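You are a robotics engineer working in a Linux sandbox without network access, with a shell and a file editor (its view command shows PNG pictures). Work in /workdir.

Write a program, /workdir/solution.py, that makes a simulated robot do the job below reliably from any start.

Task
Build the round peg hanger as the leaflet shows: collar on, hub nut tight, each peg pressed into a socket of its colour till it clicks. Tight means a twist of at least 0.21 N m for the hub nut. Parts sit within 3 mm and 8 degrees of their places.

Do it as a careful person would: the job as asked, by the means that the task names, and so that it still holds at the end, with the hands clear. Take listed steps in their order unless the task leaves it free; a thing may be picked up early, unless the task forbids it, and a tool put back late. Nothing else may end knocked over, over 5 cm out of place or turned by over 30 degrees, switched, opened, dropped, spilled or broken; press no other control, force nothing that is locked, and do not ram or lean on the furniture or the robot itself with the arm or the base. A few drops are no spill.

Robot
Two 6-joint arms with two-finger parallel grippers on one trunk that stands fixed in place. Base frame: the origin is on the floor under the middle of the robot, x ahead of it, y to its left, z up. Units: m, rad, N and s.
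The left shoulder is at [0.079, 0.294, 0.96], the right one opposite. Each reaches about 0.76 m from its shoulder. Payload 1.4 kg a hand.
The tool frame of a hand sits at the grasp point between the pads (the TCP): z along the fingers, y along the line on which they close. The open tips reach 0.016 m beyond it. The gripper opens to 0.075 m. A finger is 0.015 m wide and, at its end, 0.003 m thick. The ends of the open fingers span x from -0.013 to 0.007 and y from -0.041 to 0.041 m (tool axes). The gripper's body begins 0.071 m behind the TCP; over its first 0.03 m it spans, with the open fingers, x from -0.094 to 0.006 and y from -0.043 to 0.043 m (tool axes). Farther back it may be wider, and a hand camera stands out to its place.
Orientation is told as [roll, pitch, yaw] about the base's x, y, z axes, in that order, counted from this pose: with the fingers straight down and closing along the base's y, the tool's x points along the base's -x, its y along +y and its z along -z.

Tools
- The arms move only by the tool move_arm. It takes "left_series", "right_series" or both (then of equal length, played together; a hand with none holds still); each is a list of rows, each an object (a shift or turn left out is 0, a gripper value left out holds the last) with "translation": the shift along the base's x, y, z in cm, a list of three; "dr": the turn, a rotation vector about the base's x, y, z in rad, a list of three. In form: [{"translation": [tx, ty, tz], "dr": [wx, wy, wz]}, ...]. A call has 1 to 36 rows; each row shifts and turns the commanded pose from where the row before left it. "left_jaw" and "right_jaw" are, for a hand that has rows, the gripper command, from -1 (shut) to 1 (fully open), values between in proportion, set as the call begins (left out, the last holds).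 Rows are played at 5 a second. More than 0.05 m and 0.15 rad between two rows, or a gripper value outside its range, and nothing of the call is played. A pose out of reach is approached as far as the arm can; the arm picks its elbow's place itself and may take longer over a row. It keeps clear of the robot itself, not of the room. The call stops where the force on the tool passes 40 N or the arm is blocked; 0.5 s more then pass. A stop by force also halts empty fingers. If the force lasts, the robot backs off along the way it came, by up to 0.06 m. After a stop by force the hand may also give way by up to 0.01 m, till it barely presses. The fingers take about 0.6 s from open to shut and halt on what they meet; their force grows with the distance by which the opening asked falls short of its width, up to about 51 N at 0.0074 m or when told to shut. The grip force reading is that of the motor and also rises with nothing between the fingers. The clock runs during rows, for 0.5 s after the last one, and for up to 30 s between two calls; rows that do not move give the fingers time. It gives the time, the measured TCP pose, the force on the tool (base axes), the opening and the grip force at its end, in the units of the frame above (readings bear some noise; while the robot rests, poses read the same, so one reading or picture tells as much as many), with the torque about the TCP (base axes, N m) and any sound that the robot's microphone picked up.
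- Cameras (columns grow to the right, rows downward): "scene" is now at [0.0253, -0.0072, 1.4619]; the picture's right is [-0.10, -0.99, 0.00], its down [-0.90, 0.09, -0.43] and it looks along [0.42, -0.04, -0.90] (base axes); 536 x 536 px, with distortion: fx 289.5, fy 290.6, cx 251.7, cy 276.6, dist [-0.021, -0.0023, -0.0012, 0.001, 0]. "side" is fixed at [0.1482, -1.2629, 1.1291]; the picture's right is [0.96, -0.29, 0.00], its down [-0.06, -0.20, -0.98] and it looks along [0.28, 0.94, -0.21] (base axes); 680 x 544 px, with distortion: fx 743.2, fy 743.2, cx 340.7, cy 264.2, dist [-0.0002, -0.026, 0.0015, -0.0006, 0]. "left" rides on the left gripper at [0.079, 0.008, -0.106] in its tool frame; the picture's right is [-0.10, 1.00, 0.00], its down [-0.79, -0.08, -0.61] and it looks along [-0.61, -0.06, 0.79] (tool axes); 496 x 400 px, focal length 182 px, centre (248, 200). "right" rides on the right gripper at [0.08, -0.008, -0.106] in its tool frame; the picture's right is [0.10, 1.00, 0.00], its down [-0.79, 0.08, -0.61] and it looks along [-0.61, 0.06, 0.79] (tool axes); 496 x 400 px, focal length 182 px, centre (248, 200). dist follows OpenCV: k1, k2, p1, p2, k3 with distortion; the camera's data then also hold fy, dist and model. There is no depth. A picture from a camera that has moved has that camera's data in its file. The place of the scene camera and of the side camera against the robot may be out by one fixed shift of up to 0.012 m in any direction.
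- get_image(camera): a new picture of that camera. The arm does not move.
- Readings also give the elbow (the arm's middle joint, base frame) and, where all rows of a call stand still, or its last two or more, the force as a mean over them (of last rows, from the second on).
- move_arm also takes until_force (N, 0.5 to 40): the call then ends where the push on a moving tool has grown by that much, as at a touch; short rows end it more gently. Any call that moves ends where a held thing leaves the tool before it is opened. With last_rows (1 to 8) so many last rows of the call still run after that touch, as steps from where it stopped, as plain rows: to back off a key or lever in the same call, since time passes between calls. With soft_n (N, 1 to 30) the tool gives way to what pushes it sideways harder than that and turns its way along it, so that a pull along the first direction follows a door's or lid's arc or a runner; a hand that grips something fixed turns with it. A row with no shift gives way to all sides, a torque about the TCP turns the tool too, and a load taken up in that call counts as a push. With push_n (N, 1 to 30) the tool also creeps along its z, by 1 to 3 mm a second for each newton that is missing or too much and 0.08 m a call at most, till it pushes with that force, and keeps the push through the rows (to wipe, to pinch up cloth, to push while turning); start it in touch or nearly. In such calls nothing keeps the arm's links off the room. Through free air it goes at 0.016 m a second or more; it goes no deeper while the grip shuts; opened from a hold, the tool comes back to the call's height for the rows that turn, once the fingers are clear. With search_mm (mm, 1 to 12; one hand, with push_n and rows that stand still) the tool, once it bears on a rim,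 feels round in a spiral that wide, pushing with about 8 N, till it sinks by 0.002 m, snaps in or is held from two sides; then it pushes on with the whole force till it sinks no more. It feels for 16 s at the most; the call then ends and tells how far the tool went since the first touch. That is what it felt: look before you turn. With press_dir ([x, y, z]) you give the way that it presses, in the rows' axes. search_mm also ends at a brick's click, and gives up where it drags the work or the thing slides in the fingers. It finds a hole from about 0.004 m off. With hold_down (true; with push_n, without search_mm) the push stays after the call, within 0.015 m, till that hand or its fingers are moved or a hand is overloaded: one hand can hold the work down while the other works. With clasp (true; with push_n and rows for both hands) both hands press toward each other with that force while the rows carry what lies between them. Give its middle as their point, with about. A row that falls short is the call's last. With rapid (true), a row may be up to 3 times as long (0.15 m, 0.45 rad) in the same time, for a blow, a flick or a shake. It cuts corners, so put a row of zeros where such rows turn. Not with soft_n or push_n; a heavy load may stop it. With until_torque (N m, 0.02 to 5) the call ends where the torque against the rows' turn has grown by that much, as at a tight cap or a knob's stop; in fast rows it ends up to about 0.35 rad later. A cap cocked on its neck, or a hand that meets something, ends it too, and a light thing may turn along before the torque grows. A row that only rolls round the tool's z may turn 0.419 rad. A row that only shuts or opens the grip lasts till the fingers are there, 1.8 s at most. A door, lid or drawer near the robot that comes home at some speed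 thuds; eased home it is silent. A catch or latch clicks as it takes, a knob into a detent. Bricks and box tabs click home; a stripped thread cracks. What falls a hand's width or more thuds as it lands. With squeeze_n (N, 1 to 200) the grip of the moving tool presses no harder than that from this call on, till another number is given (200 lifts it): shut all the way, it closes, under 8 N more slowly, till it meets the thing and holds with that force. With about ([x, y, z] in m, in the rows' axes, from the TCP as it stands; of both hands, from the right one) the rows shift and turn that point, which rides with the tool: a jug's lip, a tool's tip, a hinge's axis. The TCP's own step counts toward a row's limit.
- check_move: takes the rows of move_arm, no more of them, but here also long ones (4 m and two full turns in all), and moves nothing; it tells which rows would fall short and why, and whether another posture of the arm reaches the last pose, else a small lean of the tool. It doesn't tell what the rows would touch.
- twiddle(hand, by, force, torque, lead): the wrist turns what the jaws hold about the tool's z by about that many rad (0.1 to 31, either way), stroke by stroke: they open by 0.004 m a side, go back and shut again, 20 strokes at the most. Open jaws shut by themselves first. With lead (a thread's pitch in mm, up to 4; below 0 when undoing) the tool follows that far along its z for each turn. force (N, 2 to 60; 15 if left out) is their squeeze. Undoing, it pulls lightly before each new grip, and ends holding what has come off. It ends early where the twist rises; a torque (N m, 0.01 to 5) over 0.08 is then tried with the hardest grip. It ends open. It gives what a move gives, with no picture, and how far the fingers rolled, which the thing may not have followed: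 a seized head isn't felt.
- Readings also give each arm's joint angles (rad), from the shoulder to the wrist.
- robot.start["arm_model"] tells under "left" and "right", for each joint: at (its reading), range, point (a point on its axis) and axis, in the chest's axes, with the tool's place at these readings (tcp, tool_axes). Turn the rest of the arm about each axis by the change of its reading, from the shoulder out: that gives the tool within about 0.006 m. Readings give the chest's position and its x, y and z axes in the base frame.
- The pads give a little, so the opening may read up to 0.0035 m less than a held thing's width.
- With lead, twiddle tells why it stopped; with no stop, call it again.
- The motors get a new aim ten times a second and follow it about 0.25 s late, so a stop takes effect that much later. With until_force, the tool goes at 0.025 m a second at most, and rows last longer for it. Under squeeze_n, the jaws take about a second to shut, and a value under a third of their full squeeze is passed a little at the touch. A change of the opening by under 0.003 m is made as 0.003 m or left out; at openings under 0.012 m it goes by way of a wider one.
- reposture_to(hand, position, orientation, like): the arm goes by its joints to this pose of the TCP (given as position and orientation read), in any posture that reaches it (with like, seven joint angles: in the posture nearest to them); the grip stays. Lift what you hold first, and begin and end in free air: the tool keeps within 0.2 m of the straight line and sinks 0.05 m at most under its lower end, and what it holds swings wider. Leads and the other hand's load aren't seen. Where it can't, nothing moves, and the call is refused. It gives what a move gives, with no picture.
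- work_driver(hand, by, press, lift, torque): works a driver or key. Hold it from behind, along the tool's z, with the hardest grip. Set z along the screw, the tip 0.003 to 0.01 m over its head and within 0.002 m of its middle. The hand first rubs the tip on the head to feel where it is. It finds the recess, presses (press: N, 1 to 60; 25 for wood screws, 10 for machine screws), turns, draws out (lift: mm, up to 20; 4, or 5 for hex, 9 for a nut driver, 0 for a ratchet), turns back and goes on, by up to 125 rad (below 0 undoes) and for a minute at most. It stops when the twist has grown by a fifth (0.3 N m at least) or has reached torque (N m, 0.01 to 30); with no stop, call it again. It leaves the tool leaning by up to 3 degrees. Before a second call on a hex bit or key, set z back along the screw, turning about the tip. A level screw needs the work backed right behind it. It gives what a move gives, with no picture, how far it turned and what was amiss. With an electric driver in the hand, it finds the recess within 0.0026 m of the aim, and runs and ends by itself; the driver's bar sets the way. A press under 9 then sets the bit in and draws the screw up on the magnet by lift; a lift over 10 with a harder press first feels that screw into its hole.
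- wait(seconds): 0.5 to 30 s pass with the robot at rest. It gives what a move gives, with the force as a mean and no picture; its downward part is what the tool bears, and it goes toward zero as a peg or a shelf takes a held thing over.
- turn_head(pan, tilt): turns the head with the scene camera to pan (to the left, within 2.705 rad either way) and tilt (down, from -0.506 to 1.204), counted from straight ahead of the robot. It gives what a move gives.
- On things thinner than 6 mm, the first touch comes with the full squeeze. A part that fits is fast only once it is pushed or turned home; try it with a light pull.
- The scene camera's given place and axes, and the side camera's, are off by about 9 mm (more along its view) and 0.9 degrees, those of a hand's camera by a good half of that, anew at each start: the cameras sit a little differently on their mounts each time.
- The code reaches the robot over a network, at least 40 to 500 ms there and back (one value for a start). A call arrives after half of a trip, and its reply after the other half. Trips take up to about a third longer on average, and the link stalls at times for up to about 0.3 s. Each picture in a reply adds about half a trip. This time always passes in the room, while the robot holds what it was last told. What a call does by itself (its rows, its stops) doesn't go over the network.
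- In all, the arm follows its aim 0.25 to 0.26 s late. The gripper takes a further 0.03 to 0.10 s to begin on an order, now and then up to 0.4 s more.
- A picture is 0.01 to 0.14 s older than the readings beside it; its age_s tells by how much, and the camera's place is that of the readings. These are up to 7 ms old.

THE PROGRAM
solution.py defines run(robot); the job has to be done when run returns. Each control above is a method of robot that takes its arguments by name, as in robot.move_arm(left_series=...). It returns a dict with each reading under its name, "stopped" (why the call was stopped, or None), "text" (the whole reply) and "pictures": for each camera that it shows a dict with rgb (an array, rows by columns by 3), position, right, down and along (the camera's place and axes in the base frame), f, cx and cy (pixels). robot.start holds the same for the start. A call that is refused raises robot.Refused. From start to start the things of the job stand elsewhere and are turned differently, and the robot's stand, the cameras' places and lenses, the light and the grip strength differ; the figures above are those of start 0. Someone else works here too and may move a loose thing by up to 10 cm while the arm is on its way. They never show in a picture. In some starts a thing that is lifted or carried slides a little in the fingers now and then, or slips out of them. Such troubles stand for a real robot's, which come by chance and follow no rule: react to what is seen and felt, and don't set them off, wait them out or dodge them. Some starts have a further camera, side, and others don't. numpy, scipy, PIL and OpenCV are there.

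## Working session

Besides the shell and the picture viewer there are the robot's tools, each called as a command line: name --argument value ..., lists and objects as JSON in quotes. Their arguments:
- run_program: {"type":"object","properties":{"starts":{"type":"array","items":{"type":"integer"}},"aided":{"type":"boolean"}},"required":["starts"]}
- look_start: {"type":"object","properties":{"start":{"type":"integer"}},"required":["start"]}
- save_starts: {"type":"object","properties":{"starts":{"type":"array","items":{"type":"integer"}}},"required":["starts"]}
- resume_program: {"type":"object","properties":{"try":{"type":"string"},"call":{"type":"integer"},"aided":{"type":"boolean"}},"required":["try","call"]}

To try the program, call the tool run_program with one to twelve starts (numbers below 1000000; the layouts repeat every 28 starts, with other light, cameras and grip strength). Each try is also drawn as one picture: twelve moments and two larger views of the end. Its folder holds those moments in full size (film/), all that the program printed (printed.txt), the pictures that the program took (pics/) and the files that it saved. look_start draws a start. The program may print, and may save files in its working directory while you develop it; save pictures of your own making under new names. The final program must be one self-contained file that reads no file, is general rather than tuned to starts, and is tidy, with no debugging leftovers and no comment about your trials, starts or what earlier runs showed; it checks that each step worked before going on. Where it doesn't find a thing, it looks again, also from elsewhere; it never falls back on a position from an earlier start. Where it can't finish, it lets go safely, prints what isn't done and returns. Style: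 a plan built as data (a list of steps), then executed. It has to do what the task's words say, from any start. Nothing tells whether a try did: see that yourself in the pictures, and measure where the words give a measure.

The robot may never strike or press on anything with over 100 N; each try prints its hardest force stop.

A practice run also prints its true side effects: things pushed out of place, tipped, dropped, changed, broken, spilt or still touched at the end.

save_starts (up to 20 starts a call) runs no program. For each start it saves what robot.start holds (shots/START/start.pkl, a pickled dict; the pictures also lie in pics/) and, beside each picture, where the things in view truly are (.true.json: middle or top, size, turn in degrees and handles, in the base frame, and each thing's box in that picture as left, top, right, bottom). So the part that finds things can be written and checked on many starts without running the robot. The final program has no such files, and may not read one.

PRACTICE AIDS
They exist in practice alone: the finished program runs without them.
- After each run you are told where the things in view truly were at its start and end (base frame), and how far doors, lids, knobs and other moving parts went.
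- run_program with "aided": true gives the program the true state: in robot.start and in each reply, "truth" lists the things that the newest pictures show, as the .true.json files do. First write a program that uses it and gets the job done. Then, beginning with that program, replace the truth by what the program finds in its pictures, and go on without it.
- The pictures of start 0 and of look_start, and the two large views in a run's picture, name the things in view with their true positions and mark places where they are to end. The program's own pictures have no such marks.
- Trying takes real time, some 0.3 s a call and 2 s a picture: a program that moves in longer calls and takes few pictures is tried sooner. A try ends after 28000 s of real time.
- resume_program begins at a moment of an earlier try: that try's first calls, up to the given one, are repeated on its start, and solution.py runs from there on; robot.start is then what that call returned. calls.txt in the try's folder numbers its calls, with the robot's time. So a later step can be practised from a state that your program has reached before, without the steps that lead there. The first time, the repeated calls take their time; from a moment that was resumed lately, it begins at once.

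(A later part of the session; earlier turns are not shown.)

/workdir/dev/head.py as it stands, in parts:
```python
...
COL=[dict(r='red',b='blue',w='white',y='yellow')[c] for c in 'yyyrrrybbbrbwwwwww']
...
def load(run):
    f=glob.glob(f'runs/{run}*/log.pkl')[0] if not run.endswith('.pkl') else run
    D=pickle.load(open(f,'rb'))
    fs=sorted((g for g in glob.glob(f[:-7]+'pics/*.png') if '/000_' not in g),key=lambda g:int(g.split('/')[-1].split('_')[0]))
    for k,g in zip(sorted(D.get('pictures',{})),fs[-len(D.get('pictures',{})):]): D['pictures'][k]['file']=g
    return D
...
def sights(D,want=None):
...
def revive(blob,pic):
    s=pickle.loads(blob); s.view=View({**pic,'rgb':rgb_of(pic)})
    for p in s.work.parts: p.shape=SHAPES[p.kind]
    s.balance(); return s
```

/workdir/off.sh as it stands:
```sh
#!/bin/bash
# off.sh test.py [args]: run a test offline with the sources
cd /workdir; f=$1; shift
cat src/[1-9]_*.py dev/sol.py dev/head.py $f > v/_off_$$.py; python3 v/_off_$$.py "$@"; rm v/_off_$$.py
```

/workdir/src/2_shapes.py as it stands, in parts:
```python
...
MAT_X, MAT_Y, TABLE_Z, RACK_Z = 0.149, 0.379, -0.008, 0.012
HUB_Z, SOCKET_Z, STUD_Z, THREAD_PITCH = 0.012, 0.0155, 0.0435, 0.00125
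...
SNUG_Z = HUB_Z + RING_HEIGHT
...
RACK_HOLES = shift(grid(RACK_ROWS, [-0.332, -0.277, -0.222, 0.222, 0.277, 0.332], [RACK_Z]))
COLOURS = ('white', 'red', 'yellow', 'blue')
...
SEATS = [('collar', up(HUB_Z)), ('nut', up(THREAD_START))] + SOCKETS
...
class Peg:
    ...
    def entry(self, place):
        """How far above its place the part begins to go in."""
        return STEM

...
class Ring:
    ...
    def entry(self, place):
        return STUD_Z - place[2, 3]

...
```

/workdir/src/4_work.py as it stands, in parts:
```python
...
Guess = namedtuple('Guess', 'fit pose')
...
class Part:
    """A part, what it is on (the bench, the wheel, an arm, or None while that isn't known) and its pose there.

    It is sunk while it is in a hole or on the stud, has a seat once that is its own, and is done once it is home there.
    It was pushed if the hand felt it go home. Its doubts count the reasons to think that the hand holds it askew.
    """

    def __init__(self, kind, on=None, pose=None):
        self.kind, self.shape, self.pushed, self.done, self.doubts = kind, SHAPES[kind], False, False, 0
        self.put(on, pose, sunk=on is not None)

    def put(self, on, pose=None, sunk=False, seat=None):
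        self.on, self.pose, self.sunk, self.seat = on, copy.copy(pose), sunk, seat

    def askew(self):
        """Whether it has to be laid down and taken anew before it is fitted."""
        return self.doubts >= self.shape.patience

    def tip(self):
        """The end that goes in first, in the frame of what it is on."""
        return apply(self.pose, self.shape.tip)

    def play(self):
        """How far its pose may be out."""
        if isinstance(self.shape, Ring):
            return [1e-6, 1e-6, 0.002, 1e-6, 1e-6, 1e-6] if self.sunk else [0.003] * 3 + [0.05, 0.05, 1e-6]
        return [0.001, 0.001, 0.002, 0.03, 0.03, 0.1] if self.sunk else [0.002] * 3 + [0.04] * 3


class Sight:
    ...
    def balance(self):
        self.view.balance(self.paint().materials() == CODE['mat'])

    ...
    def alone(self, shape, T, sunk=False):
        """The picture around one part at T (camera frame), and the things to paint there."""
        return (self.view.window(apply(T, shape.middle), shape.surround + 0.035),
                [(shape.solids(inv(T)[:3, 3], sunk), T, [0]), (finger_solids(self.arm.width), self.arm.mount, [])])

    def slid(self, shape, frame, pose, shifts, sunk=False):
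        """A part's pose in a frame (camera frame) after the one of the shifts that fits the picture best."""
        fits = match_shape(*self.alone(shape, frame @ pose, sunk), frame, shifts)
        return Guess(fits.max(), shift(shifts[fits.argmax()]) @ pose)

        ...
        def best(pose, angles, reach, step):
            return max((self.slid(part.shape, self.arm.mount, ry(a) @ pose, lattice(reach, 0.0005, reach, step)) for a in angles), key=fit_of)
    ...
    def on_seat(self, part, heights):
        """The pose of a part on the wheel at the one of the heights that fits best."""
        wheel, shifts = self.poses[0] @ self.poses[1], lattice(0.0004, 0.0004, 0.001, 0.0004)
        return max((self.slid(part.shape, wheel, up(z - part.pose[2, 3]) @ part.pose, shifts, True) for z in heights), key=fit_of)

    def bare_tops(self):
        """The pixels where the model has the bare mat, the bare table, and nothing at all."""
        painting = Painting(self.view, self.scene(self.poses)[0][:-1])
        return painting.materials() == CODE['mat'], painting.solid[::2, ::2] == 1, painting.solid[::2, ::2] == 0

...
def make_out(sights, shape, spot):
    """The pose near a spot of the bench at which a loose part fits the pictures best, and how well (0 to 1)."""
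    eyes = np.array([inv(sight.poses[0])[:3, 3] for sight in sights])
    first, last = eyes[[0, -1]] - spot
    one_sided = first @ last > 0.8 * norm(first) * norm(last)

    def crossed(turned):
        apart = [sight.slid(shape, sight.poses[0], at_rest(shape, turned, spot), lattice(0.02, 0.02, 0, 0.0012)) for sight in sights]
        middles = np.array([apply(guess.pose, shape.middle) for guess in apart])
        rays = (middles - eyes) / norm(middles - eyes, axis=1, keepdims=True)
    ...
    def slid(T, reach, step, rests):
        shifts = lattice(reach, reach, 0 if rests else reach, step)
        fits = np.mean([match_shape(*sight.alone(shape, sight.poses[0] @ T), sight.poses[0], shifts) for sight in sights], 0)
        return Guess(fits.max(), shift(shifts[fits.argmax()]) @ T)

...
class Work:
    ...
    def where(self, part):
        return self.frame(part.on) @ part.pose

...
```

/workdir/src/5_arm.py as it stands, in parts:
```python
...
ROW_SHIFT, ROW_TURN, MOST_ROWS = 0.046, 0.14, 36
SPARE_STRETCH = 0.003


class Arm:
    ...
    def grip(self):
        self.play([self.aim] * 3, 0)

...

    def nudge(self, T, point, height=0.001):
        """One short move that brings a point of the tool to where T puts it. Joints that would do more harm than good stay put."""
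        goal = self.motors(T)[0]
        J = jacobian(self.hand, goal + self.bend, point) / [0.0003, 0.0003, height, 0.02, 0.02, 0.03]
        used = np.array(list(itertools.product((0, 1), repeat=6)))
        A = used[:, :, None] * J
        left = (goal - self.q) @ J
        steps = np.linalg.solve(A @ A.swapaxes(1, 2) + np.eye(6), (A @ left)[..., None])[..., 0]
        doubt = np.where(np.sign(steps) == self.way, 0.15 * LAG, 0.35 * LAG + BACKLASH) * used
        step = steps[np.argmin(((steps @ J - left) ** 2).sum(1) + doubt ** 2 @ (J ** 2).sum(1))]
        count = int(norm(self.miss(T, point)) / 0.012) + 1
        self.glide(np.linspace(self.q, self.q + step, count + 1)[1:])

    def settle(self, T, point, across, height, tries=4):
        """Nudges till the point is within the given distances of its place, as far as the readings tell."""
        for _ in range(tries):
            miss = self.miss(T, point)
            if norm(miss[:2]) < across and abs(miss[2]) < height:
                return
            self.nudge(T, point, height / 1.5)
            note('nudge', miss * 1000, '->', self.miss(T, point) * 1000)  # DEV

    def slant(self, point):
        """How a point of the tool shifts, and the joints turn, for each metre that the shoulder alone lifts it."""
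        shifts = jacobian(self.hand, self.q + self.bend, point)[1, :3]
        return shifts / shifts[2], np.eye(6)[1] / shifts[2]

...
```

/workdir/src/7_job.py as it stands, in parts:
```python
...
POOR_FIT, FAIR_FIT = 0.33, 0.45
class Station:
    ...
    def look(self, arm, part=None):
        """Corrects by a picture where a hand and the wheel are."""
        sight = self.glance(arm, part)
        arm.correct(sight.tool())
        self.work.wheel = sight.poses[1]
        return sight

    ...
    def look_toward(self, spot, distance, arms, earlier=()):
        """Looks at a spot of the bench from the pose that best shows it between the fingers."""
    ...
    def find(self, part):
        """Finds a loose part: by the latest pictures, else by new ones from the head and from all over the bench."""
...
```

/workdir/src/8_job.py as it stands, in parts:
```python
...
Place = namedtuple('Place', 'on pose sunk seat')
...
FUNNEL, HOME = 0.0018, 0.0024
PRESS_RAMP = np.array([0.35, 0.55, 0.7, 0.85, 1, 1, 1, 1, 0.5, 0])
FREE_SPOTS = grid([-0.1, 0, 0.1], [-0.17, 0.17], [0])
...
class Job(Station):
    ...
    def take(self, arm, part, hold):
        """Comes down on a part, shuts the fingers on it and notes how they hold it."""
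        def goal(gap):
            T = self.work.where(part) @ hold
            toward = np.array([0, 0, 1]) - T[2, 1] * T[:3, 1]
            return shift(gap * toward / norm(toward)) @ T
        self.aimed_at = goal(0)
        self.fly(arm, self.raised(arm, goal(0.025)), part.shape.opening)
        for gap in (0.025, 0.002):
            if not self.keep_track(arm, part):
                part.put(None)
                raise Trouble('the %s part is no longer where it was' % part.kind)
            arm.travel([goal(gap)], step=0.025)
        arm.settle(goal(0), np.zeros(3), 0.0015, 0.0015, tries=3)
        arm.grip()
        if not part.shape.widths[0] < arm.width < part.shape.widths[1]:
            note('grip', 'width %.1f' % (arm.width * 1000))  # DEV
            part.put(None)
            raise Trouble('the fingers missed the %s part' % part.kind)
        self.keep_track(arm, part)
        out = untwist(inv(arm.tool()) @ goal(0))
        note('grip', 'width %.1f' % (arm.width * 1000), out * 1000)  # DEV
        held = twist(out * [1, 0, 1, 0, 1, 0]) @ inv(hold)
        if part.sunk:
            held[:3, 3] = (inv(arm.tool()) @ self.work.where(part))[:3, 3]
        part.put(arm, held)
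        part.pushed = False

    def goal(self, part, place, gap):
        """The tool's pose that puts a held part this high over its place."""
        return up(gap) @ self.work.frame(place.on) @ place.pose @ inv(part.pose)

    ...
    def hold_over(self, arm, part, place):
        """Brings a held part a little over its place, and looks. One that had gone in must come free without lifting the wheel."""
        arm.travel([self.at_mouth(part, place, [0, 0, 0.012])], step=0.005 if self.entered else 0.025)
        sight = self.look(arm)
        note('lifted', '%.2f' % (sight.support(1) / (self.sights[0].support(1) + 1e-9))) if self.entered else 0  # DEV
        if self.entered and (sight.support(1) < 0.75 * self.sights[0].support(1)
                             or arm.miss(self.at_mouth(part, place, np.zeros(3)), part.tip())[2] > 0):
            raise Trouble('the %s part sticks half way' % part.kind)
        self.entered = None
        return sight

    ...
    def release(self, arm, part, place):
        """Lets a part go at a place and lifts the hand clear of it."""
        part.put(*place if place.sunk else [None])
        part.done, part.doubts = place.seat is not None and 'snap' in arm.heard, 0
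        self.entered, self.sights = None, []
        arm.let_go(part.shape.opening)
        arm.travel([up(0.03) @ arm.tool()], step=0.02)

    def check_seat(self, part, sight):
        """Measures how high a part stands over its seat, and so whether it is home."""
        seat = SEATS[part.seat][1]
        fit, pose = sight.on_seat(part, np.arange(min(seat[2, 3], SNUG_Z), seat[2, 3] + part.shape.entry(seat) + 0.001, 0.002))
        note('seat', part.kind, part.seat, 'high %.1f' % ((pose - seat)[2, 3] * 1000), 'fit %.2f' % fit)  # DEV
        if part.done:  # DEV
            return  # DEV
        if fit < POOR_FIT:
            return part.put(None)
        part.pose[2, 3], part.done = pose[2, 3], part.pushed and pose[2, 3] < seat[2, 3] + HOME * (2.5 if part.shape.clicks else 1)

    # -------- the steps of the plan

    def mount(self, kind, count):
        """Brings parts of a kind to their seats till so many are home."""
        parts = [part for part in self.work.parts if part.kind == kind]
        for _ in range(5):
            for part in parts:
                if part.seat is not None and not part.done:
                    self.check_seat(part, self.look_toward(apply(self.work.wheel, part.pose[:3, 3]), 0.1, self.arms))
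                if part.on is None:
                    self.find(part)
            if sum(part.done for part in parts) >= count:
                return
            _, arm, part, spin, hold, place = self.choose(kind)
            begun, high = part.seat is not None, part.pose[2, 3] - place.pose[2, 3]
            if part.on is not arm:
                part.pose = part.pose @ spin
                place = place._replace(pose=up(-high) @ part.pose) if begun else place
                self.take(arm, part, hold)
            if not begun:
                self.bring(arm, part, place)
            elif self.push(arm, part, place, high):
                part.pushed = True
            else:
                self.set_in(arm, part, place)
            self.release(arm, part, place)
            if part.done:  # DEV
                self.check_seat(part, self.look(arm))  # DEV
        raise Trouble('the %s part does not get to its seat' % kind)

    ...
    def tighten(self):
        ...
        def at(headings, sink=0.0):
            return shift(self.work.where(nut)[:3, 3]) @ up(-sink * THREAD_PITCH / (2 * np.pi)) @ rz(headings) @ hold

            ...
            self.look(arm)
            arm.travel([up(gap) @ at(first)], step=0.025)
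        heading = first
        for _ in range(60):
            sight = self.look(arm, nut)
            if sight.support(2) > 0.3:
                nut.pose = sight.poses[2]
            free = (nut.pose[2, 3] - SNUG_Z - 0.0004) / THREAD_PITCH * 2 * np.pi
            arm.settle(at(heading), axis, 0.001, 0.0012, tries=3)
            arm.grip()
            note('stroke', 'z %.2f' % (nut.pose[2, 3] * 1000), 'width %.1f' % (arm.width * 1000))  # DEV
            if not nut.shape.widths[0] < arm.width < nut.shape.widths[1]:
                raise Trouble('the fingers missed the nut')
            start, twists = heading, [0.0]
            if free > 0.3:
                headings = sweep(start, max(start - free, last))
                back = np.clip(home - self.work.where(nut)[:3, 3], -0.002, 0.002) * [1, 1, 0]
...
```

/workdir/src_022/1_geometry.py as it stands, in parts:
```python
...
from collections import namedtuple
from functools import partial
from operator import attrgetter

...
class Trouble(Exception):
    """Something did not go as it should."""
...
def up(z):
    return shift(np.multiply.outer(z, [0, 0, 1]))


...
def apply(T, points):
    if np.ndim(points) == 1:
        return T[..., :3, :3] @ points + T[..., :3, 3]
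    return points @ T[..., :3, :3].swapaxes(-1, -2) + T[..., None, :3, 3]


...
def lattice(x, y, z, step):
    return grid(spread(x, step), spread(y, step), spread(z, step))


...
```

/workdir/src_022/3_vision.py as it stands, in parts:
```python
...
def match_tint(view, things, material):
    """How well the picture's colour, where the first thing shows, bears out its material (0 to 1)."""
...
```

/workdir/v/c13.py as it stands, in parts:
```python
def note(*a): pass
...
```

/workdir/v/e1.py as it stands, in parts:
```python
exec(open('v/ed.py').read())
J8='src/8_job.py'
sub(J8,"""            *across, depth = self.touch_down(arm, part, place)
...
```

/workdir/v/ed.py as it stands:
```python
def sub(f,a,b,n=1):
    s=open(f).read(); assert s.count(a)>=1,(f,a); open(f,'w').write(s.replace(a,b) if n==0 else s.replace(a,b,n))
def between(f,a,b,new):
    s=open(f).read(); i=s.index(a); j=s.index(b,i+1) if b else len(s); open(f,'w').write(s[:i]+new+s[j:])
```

```bash
cd /workdir && python3 - <<'E'
exec(open('v/ed.py').read())
between('src/5_arm.py', "    def settle(self", "    def slant(", '''    def settle(self, T, point):
        """Nudges till a point of the tool is near where T puts it. The longer that takes, the less near will do."""
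        last = np.zeros(3)
        for tries in range(8):
            miss = self.miss(T, point)
            if norm(miss) < 0.0016 + 0.00012 * tries ** 2:
                return
            if miss @ last > BLOCKED ** 2:
                break
            self.nudge(T, point)
            note('nudge', miss * 1000, '->', self.miss(T, point) * 1000)  # DEV
            last = miss
        raise Trouble('something keeps the %s hand from its place' % self.hand)

''')
sub('src/5_arm.py', "SPARE_STRETCH = 0.003\n", "SPARE_STRETCH, BLOCKED = 0.003, 0.010\n")
sub('src/5_arm.py', "def nudge(self, T, point, height=0.001):", "def nudge(self, T, point):")
sub('src/5_arm.py', "[0.0003, 0.0003, height, 0.02", "[0.0003, 0.0003, 0.001, 0.02")
sub('src/8_job.py', "arm.settle(goal(0), np.zeros(3), 0.0015, 0.0015, tries=3)\n        arm.grip()\n", "arm.settle(goal(0), np.zeros(3))\n        with suppress(Trouble):\n            arm.grip()\n")
sub('src/8_job.py', "if not part.shape.widths[0] < arm.width < part.shape.widths[1]:\n            note('grip'", "if not (arm.in_step and part.shape.widths[0] < arm.width < part.shape.widths[1]):\n            note('grip'")
sub('src/8_job.py', "arm.settle(at(heading), axis, 0.001, 0.0012, tries=3)", "arm.settle(at(heading), axis)")
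sub('src/8_job.py', "step=0.025)", "step=DESCENT)", 0)
sub('src/8_job.py', "0.005 if self.entered else 0.025)", "0.005 if self.entered else DESCENT)")
sub('src/8_job.py', "PRESS_RAMP = ", "DESCENT = 0.017\nPRESS_RAMP = ")
sub('src/1_geometry.py', "from functools import partial\n", "from contextlib import suppress\nfrom functools import partial\n")
E
grep -n "DESCENT\|step=" src/*.py | cut -c1-160
```

```text
src/5_arm.py:151:    def travel(self, poses, opening=None, step=0.04):
src/7_job.py:44:        arm.travel(self.way_out(arm, arm.tool()), step=0.02)
src/8_job.py:13:DESCENT = 0.017
src/8_job.py:121:            arm.travel([goal(gap)], step=DESCENT)
src/8_job.py:155:        arm.travel([self.at_mouth(part, place, HOVER * arm.slant(part.tip())[0])], step=0.005)
src/8_job.py:219:        arm.travel([self.at_mouth(part, place, [0, 0, 0.012])], step=0.005 if self.entered else DESCENT)
src/8_job.py:250:        arm.travel([up(0.02) @ arm.tool()], step=0.01)
src/8_job.py:255:        arm.travel([self.goal(part, place, 0.015)], step=DESCENT)
src/8_job.py:257:        arm.travel([self.goal(part, place, -0.001)], step=0.004)
src/8_job.py:265:        arm.travel([up(0.03) @ arm.tool()], step=0.02)
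src/8_job.py:339:            arm.travel([up(gap) @ at(first)], step=DESCENT)
src/8_job.py:366:                    arm.travel([up(0.03) @ arm.tool()], step=0.02)
src/8_job.py:384:            arm.travel([self.at_mouth(part, self.entered, [0, 0, 2 * ENTERED])], step=0.004)
```

```bash
cd /workdir && python3 - <<'E'
exec(open('v/ed.py').read())
between('src/4_work.py', "    def on_seat(", "    def bare_tops(", '''    def in_hole(self, part, heights):
        """The pose of a part in a rack or on the wheel at the one of the heights that fits best."""
        frame = self.poses[0] @ self.poses[1] if part.on == 'wheel' else self.poses[0]
        shifts = lattice(0.0004, 0.0004, 0.001, 0.0004)
        fit, pose = max((self.slid(part.shape, frame, up(z - part.pose[2, 3]) @ part.pose, shifts, True) for z in heights), key=fit_of)
        return Guess(fit * match_tint(*self.alone(part.shape, frame @ pose, True), part.shape.material), pose)

''')
E
grep -n "def match_tint" -A16 src/3_vision.py; grep -n "def match_shape" -A32 src/3_vision.py
cat > v/h1.py <<'E'
def note(*a): pass
import re
res={}
for run in sys.argv[1:]:
    D=load(run); last={n:b for c,n,b in D['sights']}
    calls=[int(l.split()[0]) for l in D['lines'] if l.split()[2]=='seat']
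    for n in calls[:2]+calls[2::3]:
        s=revive(last[n],D['pictures'][n]); s.balance(); eye=inv(s.poses[0])[:3,3]
        def test(part,tag):
            frame=s.poses[0]@s.poses[1] if part.on=='wheel' else s.poses[0]; m=apply(frame@part.pose,part.shape.middle)
            if norm(m)>.24 or m[2]<.75*norm(m) or m[1]>.3*m[2]: return
            z=SEATS[part.seat][1][2,3] if part.seat is not None else RACK_Z
            hs=np.arange(min(z,SNUG_Z),z+part.shape.entry(up(z))+.001,.002)
            g=s.in_hole(part,hs); t=match_tint(*s.alone(part.shape,frame@g.pose,True),part.shape.material)
            res.setdefault((tag,part.on,'ring' if isinstance(part.shape,Ring) else 'white' if part.kind=='white' else 'peg'),[]).append((g.fit,t))
        for p in s.work.parts:
            if p.sunk and (p.kind!='collar' or s.work.parts[1].seat is None): test(p,'there')
        taken=[p.seat for p in s.work.parts]
        for i,(k,T) in enumerate(SEATS):
            if i not in taken:
                p=Part(k); p.put('wheel',T,True,i); test(p,'empty')
        for k,h in zip(COL,RACK_HOLES):
            if all(norm(p.pose[:3,3]-h[:3,3])>.02 for p in s.work.parts if p.on=='bench'): test(Part(k,'bench',h),'empty')
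for k,v in sorted(res.items()):
    v=np.array(v); print(k,len(v),'fit',np.percentile(v[:,0],[0,5,25,50,75,95,100]),'tint',np.percentile(v[:,1],[0,25,50,100]))
E
./off.sh v/h1.py 022_start144 022_start147 022_start160
```

```text
268:def match_tint(view, things, material):
269-    """How well the picture's colour, where the first thing shows, bears out its material (0 to 1)."""
270-    painting = Painting(view, things)
271-    shown = painting.moved_by(0) & (painting.materials() != CODE['hole'])
272-    around = (cv2.dilate(shown.astype(np.uint8), np.ones((15, 15))) > 0) & (painting.solid[::2, ::2] == 0)
273-    body, around = view.look[shown & (painting.materials() == CODE[material])], view.look[around]
274-    if min(shown.sum(), len(around)) < 10:
275-        return 0
276-    tint = view.look[shown][:, :2] @ [1, 1j]
277-    if material not in ('black', 'white'):
278-        off = np.abs(np.angle(tint / complex(*MATERIALS[material][:2])))
279-        return ramp((ramp(np.abs(tint), 0.03, 0.06) * ramp(off, 0.8, 0.45)).mean(), 0.15, 0.5)
280-    contrast = (body[:, 2] - np.median(around[:, 2])) * np.sign(MATERIALS[material][2])
281-    shade = ramp(contrast, 0, 0.07).mean() if len(body) > shown.sum() / 5 else 1
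282-    return ramp(ramp(np.abs(tint), 0.12, 0.07).mean(), 0.5, 0.9) * ramp(shade, 0.2, 0.6)
283-
284-
254:def match_shape(view, things, frame, shifts):
255-    """For each shift within a frame, how well the first thing's outline then runs along the picture's edges, however faint."""
256-    P, n, inner, outer, _ = Painting(view, things).edges(2.0)
257-    if len(P) < 8:
258-        return np.zeros(len(shifts))
259-    uv = view.pixels(P[:, None] + shifts @ frame[:3, :3].T)
260-    across, along = (sample(view.look, uv - d[:, None]) - sample(view.look, uv + d[:, None]) for d in (n, n[:, ::-1] * [1, -1]))
261-    a, b = (across ** 2).sum(2), (along ** 2).sum(2)
262-    grain = 6 * np.median((np.diff(view.look[::2], axis=0) ** 2).sum(2)) + 1e-7
263-    weight = np.where(inner == CODE['hole'], 2.5, 1)
264-    enough = max(weight.sum(), 0.035 * view.f / P[:, 2].mean()) + 4
265-    return weight @ ((a * (edge_strength(across, inner, outer) > 0) - b) / (a + b + grain)) / enough
266-
267-
268-def match_tint(view, things, material):
269-    """How well the picture's colour, where the first thing shows, bears out its material (0 to 1)."""
270-    painting = Painting(view, things)
271-    shown = painting.moved_by(0) & (painting.materials() != CODE['hole'])
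272-    around = (cv2.dilate(shown.astype(np.uint8), np.ones((15, 15))) > 0) & (painting.solid[::2, ::2] == 0)
273-    body, around = view.look[shown & (painting.materials() == CODE[material])], view.look[around]
274-    if min(shown.sum(), len(around)) < 10:
275-        return 0
276-    tint = view.look[shown][:, :2] @ [1, 1j]
277-    if material not in ('black', 'white'):
278-        off = np.abs(np.angle(tint / complex(*MATERIALS[material][:2])))
279-        return ramp((ramp(np.abs(tint), 0.03, 0.06) * ramp(off, 0.8, 0.45)).mean(), 0.15, 0.5)
280-    contrast = (body[:, 2] - np.median(around[:, 2])) * np.sign(MATERIALS[material][2])
281-    shade = ramp(contrast, 0, 0.07).mean() if len(body) > shown.sum() / 5 else 1
282-    return ramp(ramp(np.abs(tint), 0.12, 0.07).mean(), 0.5, 0.9) * ramp(shade, 0.2, 0.6)
283-
284-
285-def planar(shift_range, shift_step, turns):
286-    return grid(spread(shift_range, shift_step), spread(shift_range, shift_step), [0], [0], [0], turns)
('empty', 'bench', 'peg') 2 fit [-0.03 -0.03 -0.02 -0.    0.01  0.02  0.02] tint [0.53 0.64 0.75 0.97]
('empty', 'bench', 'white') 3 fit [ 0.  0. -0.  0. -0. -0.  0.] tint [0. 0. 0. 0.]
('empty', 'wheel', 'peg') 58 fit [-0.1  -0.01  0.    0.02  0.08  0.16  0.25] tint [0.   0.01 0.23 1.  ]
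('empty', 'wheel', 'ring') 1 fit [0. 0. 0. 0. 0. 0. 0.] tint [0. 0. 0. 0.]
('empty', 'wheel', 'white') 25 fit [-0.   -0.    0.    0.    0.    0.02  0.06] tint [0.   0.   0.03 0.56]
('there', 'bench', 'peg') 2 fit [0.78 0.78 0.78 0.79 0.79 0.79 0.79] tint [1. 1. 1. 1.]
('there', 'wheel', 'peg') 21 fit [0.63 0.63 0.7  0.74 0.76 0.78 0.81] tint [1. 1. 1. 1.]
('there', 'wheel', 'ring') 7 fit [0.02 0.03 0.41 0.8  0.82 0.84 0.84] tint [0.21 1.   1.   1.  ]
('there', 'wheel', 'white') 35 fit [0.   0.   0.14 0.33 0.55 0.68 0.72] tint [0.   0.31 0.73 1.  ]
```

```bash
cd /workdir && python3 - <<'E'
exec(open('v/ed.py').read())
sub('src/4_work.py', """        fit, pose = max((self.slid(part.shape, frame, up(z - part.pose[2, 3]) @ part.pose, shifts, True) for z in heights), key=fit_of)
        return Guess(fit * match_tint(*self.alone(part.shape, frame @ pose, True), part.shape.material), pose)
""", """        return max((self.slid(part.shape, frame, up(z - part.pose[2, 3]) @ part.pose, shifts, True) for z in heights), key=fit_of)
""")
E
./off.sh v/h1.py 022_start144 022_start147 022_start160 | cut -c1-90; grep -h " seat " runs/02[234]*/notes.txt | awk '{print $4, $NF}' | sort -k1,1 -k2,2n | awk '{a[$1]=a[$1]" "$2; n[$1]++} END{for(k in a) print k, n[k], substr(a[k],1,60)}'
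```

```text
('empty', 'bench', 'peg') 2 fit [-0.03 -0.03 -0.01  0.01  0.03  0.04  0.05] tint [0.53 0.6
('empty', 'bench', 'white') 3 fit [-0.06 -0.06 -0.05 -0.05 -0.03 -0.01 -0.01] tint [0. 0. 
('empty', 'wheel', 'peg') 58 fit [-0.17 -0.06  0.05  0.16  0.24  0.32  0.37] tint [0.   0.
('empty', 'wheel', 'ring') 1 fit [0.09 0.09 0.09 0.09 0.09 0.09 0.09] tint [0. 0. 0. 0.]
('empty', 'wheel', 'white') 25 fit [-0.08 -0.04  0.02  0.04  0.06  0.11  0.13] tint [0.   
('there', 'bench', 'peg') 2 fit [0.78 0.78 0.78 0.79 0.79 0.79 0.79] tint [1. 1. 1. 1.]
('there', 'wheel', 'peg') 21 fit [0.63 0.63 0.7  0.74 0.76 0.78 0.81] tint [1. 1. 1. 1.]
('there', 'wheel', 'ring') 7 fit [0.04 0.06 0.44 0.8  0.82 0.84 0.84] tint [0.21 1.   1.  
('there', 'wheel', 'white') 35 fit [0.   0.39 0.43 0.5  0.6  0.7  0.72] tint [0.   0.31 0.
nut 14  0.57 0.57 0.59 0.60 0.61 0.63 0.64 0.65 0.67 0.67 0.70 0.72
red 32  0.39 0.62 0.71 0.72 0.73 0.74 0.74 0.74 0.74 0.75 0.75 0.75
yellow 32  0.65 0.66 0.67 0.68 0.69 0.69 0.70 0.70 0.70 0.71 0.71 0.71
white 48  0.34 0.37 0.38 0.41 0.42 0.44 0.44 0.48 0.48 0.50 0.50 0.50
collar 21  0.40 0.43 0.43 0.46 0.46 0.47 0.47 0.48 0.51 0.51 0.52 0.52
blue 32  0.50 0.54 0.57 0.58 0.58 0.59 0.60 0.61 0.62 0.63 0.65 0.65
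```

```bash
cd /workdir && python3 - <<'E'
exec(open('v/ed.py').read())
between('src/8_job.py', "    def check_seat(", "    # -------- the steps", '''    def check(self, part):
        """Looks whether a part is in its hole, how high it stands there, and so whether it is home."""
        spot = (inv(self.work.bench) @ self.work.where(part))[:3, 3]
        self.sights = [self.look_toward(spot, 0.1, self.arms, self.sights)]
        home = part.pose if part.seat is None else SEATS[part.seat][1]
        fit, pose = self.sights[0].in_hole(part, np.arange(min(home[2, 3], SNUG_Z), home[2, 3] + part.shape.entry(home) + 0.001, 0.002))
        note('seat', part.kind, part.seat, 'high %.1f' % ((pose - home)[2, 3] * 1000), 'fit %.2f' % fit)  # DEV
        # An empty socket of a strong colour looks a little like its peg.
        if fit < (FAIR_FIT if part.kind in COLOURS[1:] else POOR_FIT):
            part.put(None)
        elif part.seat is not None:
            part.pose[2, 3] = pose[2, 3]
            part.done = part.pushed and pose[2, 3] < home[2, 3] + HOME * (2.5 if part.shape.clicks else 1)

    def locate(self, part):
        """Makes sure where a part is. A lost one is first sought in the holes that it was carried from and to."""
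        if part.seat is not None and not part.done:
            self.check(part)
        while part.on is None and part.trail:
            part.put(*part.trail.pop())
            self.check(part)
        if part.on is None:
            self.find(part)

''')
sub('src/8_job.py', """                if part.seat is not None and not part.done:
                    self.check_seat(part, self.look_toward(apply(self.work.wheel, part.pose[:3, 3]), 0.1, self.arms))
                if part.on is None:
                    self.find(part)
""", """                self.locate(part)
""")
sub('src/8_job.py', """            if part.on is not arm:
                part.pose = part.pose @ spin
""", """            part.trail = [end for end in (Place(part.on, part.pose, part.sunk, part.seat), place) if end.sunk]
            if part.on is not arm:
                part.pose = part.pose @ spin
""")
sub('src/8_job.py', """            if part.done:  # DEV
                self.check_seat(part, self.look(arm))  # DEV
""", """            if part.done:  # DEV
                fit, pose = self.look(arm).in_hole(part, SOCKET_Z + np.arange(0, 0.011, 0.002))  # DEV
                note('seat', part.kind, part.seat, 'high %.1f' % ((pose[2, 3] - SOCKET_Z) * 1000), 'fit %.2f' % fit)  # DEV
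""")
sub('src/8_job.py', """        part.done, part.doubts = place.seat is not None and 'snap' in arm.heard, 0
""", """        part.done, part.doubts = place.seat is not None and 'snap' in arm.heard, 0
        part.trail = [place] * place.sunk
""")
sub('src/4_work.py', """        self.put(on, pose, sunk=on is not None)
""", """        self.trail = []
        self.put(on, pose, sunk=on is not None)
""")
sub('src/4_work.py', """hand holds it askew.
""", """hand holds it askew.
    Its trail lists the holes in which it may stand if it gets lost.
""")
E
cat dev/short.py dev/sol.py; ./build.sh; sed -n 1,30p st.py
```

```text
PLAN = PLAN[:3] + PLAN[-1:]
import sys, types, pickle
_m = sys.modules['sol'] = types.ModuleType('sol')
for _n, _c in list(globals().items()):
    if isinstance(_c, type) and _c.__module__ == Trouble.__module__ and _c is not Trouble:
        setattr(_m, _n, _c)
for _c in list(vars(_m).values()):
    if isinstance(_c, type):
        _c.__module__ = 'sol'
1904 solution.py
# st.py runs... : one line for each part that was carried
import sys,re,glob
for r in sys.argv[1:]:
  for f in sorted(glob.glob(f'/workdir/runs/{r}*/notes.txt')):
    print('#',f.split('/')[3]); out=''
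    for l in open(f):
        w=re.sub(r'[\[\],]',' ',l).split()
        if len(w)<3: continue
        k=w[2]
        if k=='way':
            print(out) if out else 0; out='%s %s%s t%s c%s>%s '%(w[0],w[3][:3],w[4][0].upper(),w[w.index('tilt')+1],w[6],w[w.index('tilt')-1])
        elif k=='off': x,y,z=map(float,w[3:6]); out+=('(%.0f,%.0f,%.1f)'%(x,y,z) if z<1 else '.')
        elif k=='wiggle': out+='W'
        elif k=='press': out+=' P%d%s'%(float(w[3]),'S' if 'snap' in l else '')
        elif k=='pressed': out+='=%s '%w[5]
        elif k=='seat': out+=' h%s/%s'%(w[6],w[8])
        elif k=='in' and float(w[5])-float(w[4])>.1: out+=' slid%s/%s(%s)'%(w[4],w[5],','.join(w[6:9]))
        elif k=='TROUBLE': out+=' !'+('stop'+w[w.index('N')-1]+'N' if 'limit at' in l else ' '.join(w[3:])[-34:])
        elif k=='find': out+=' find'+w[7]
    print(out)
```

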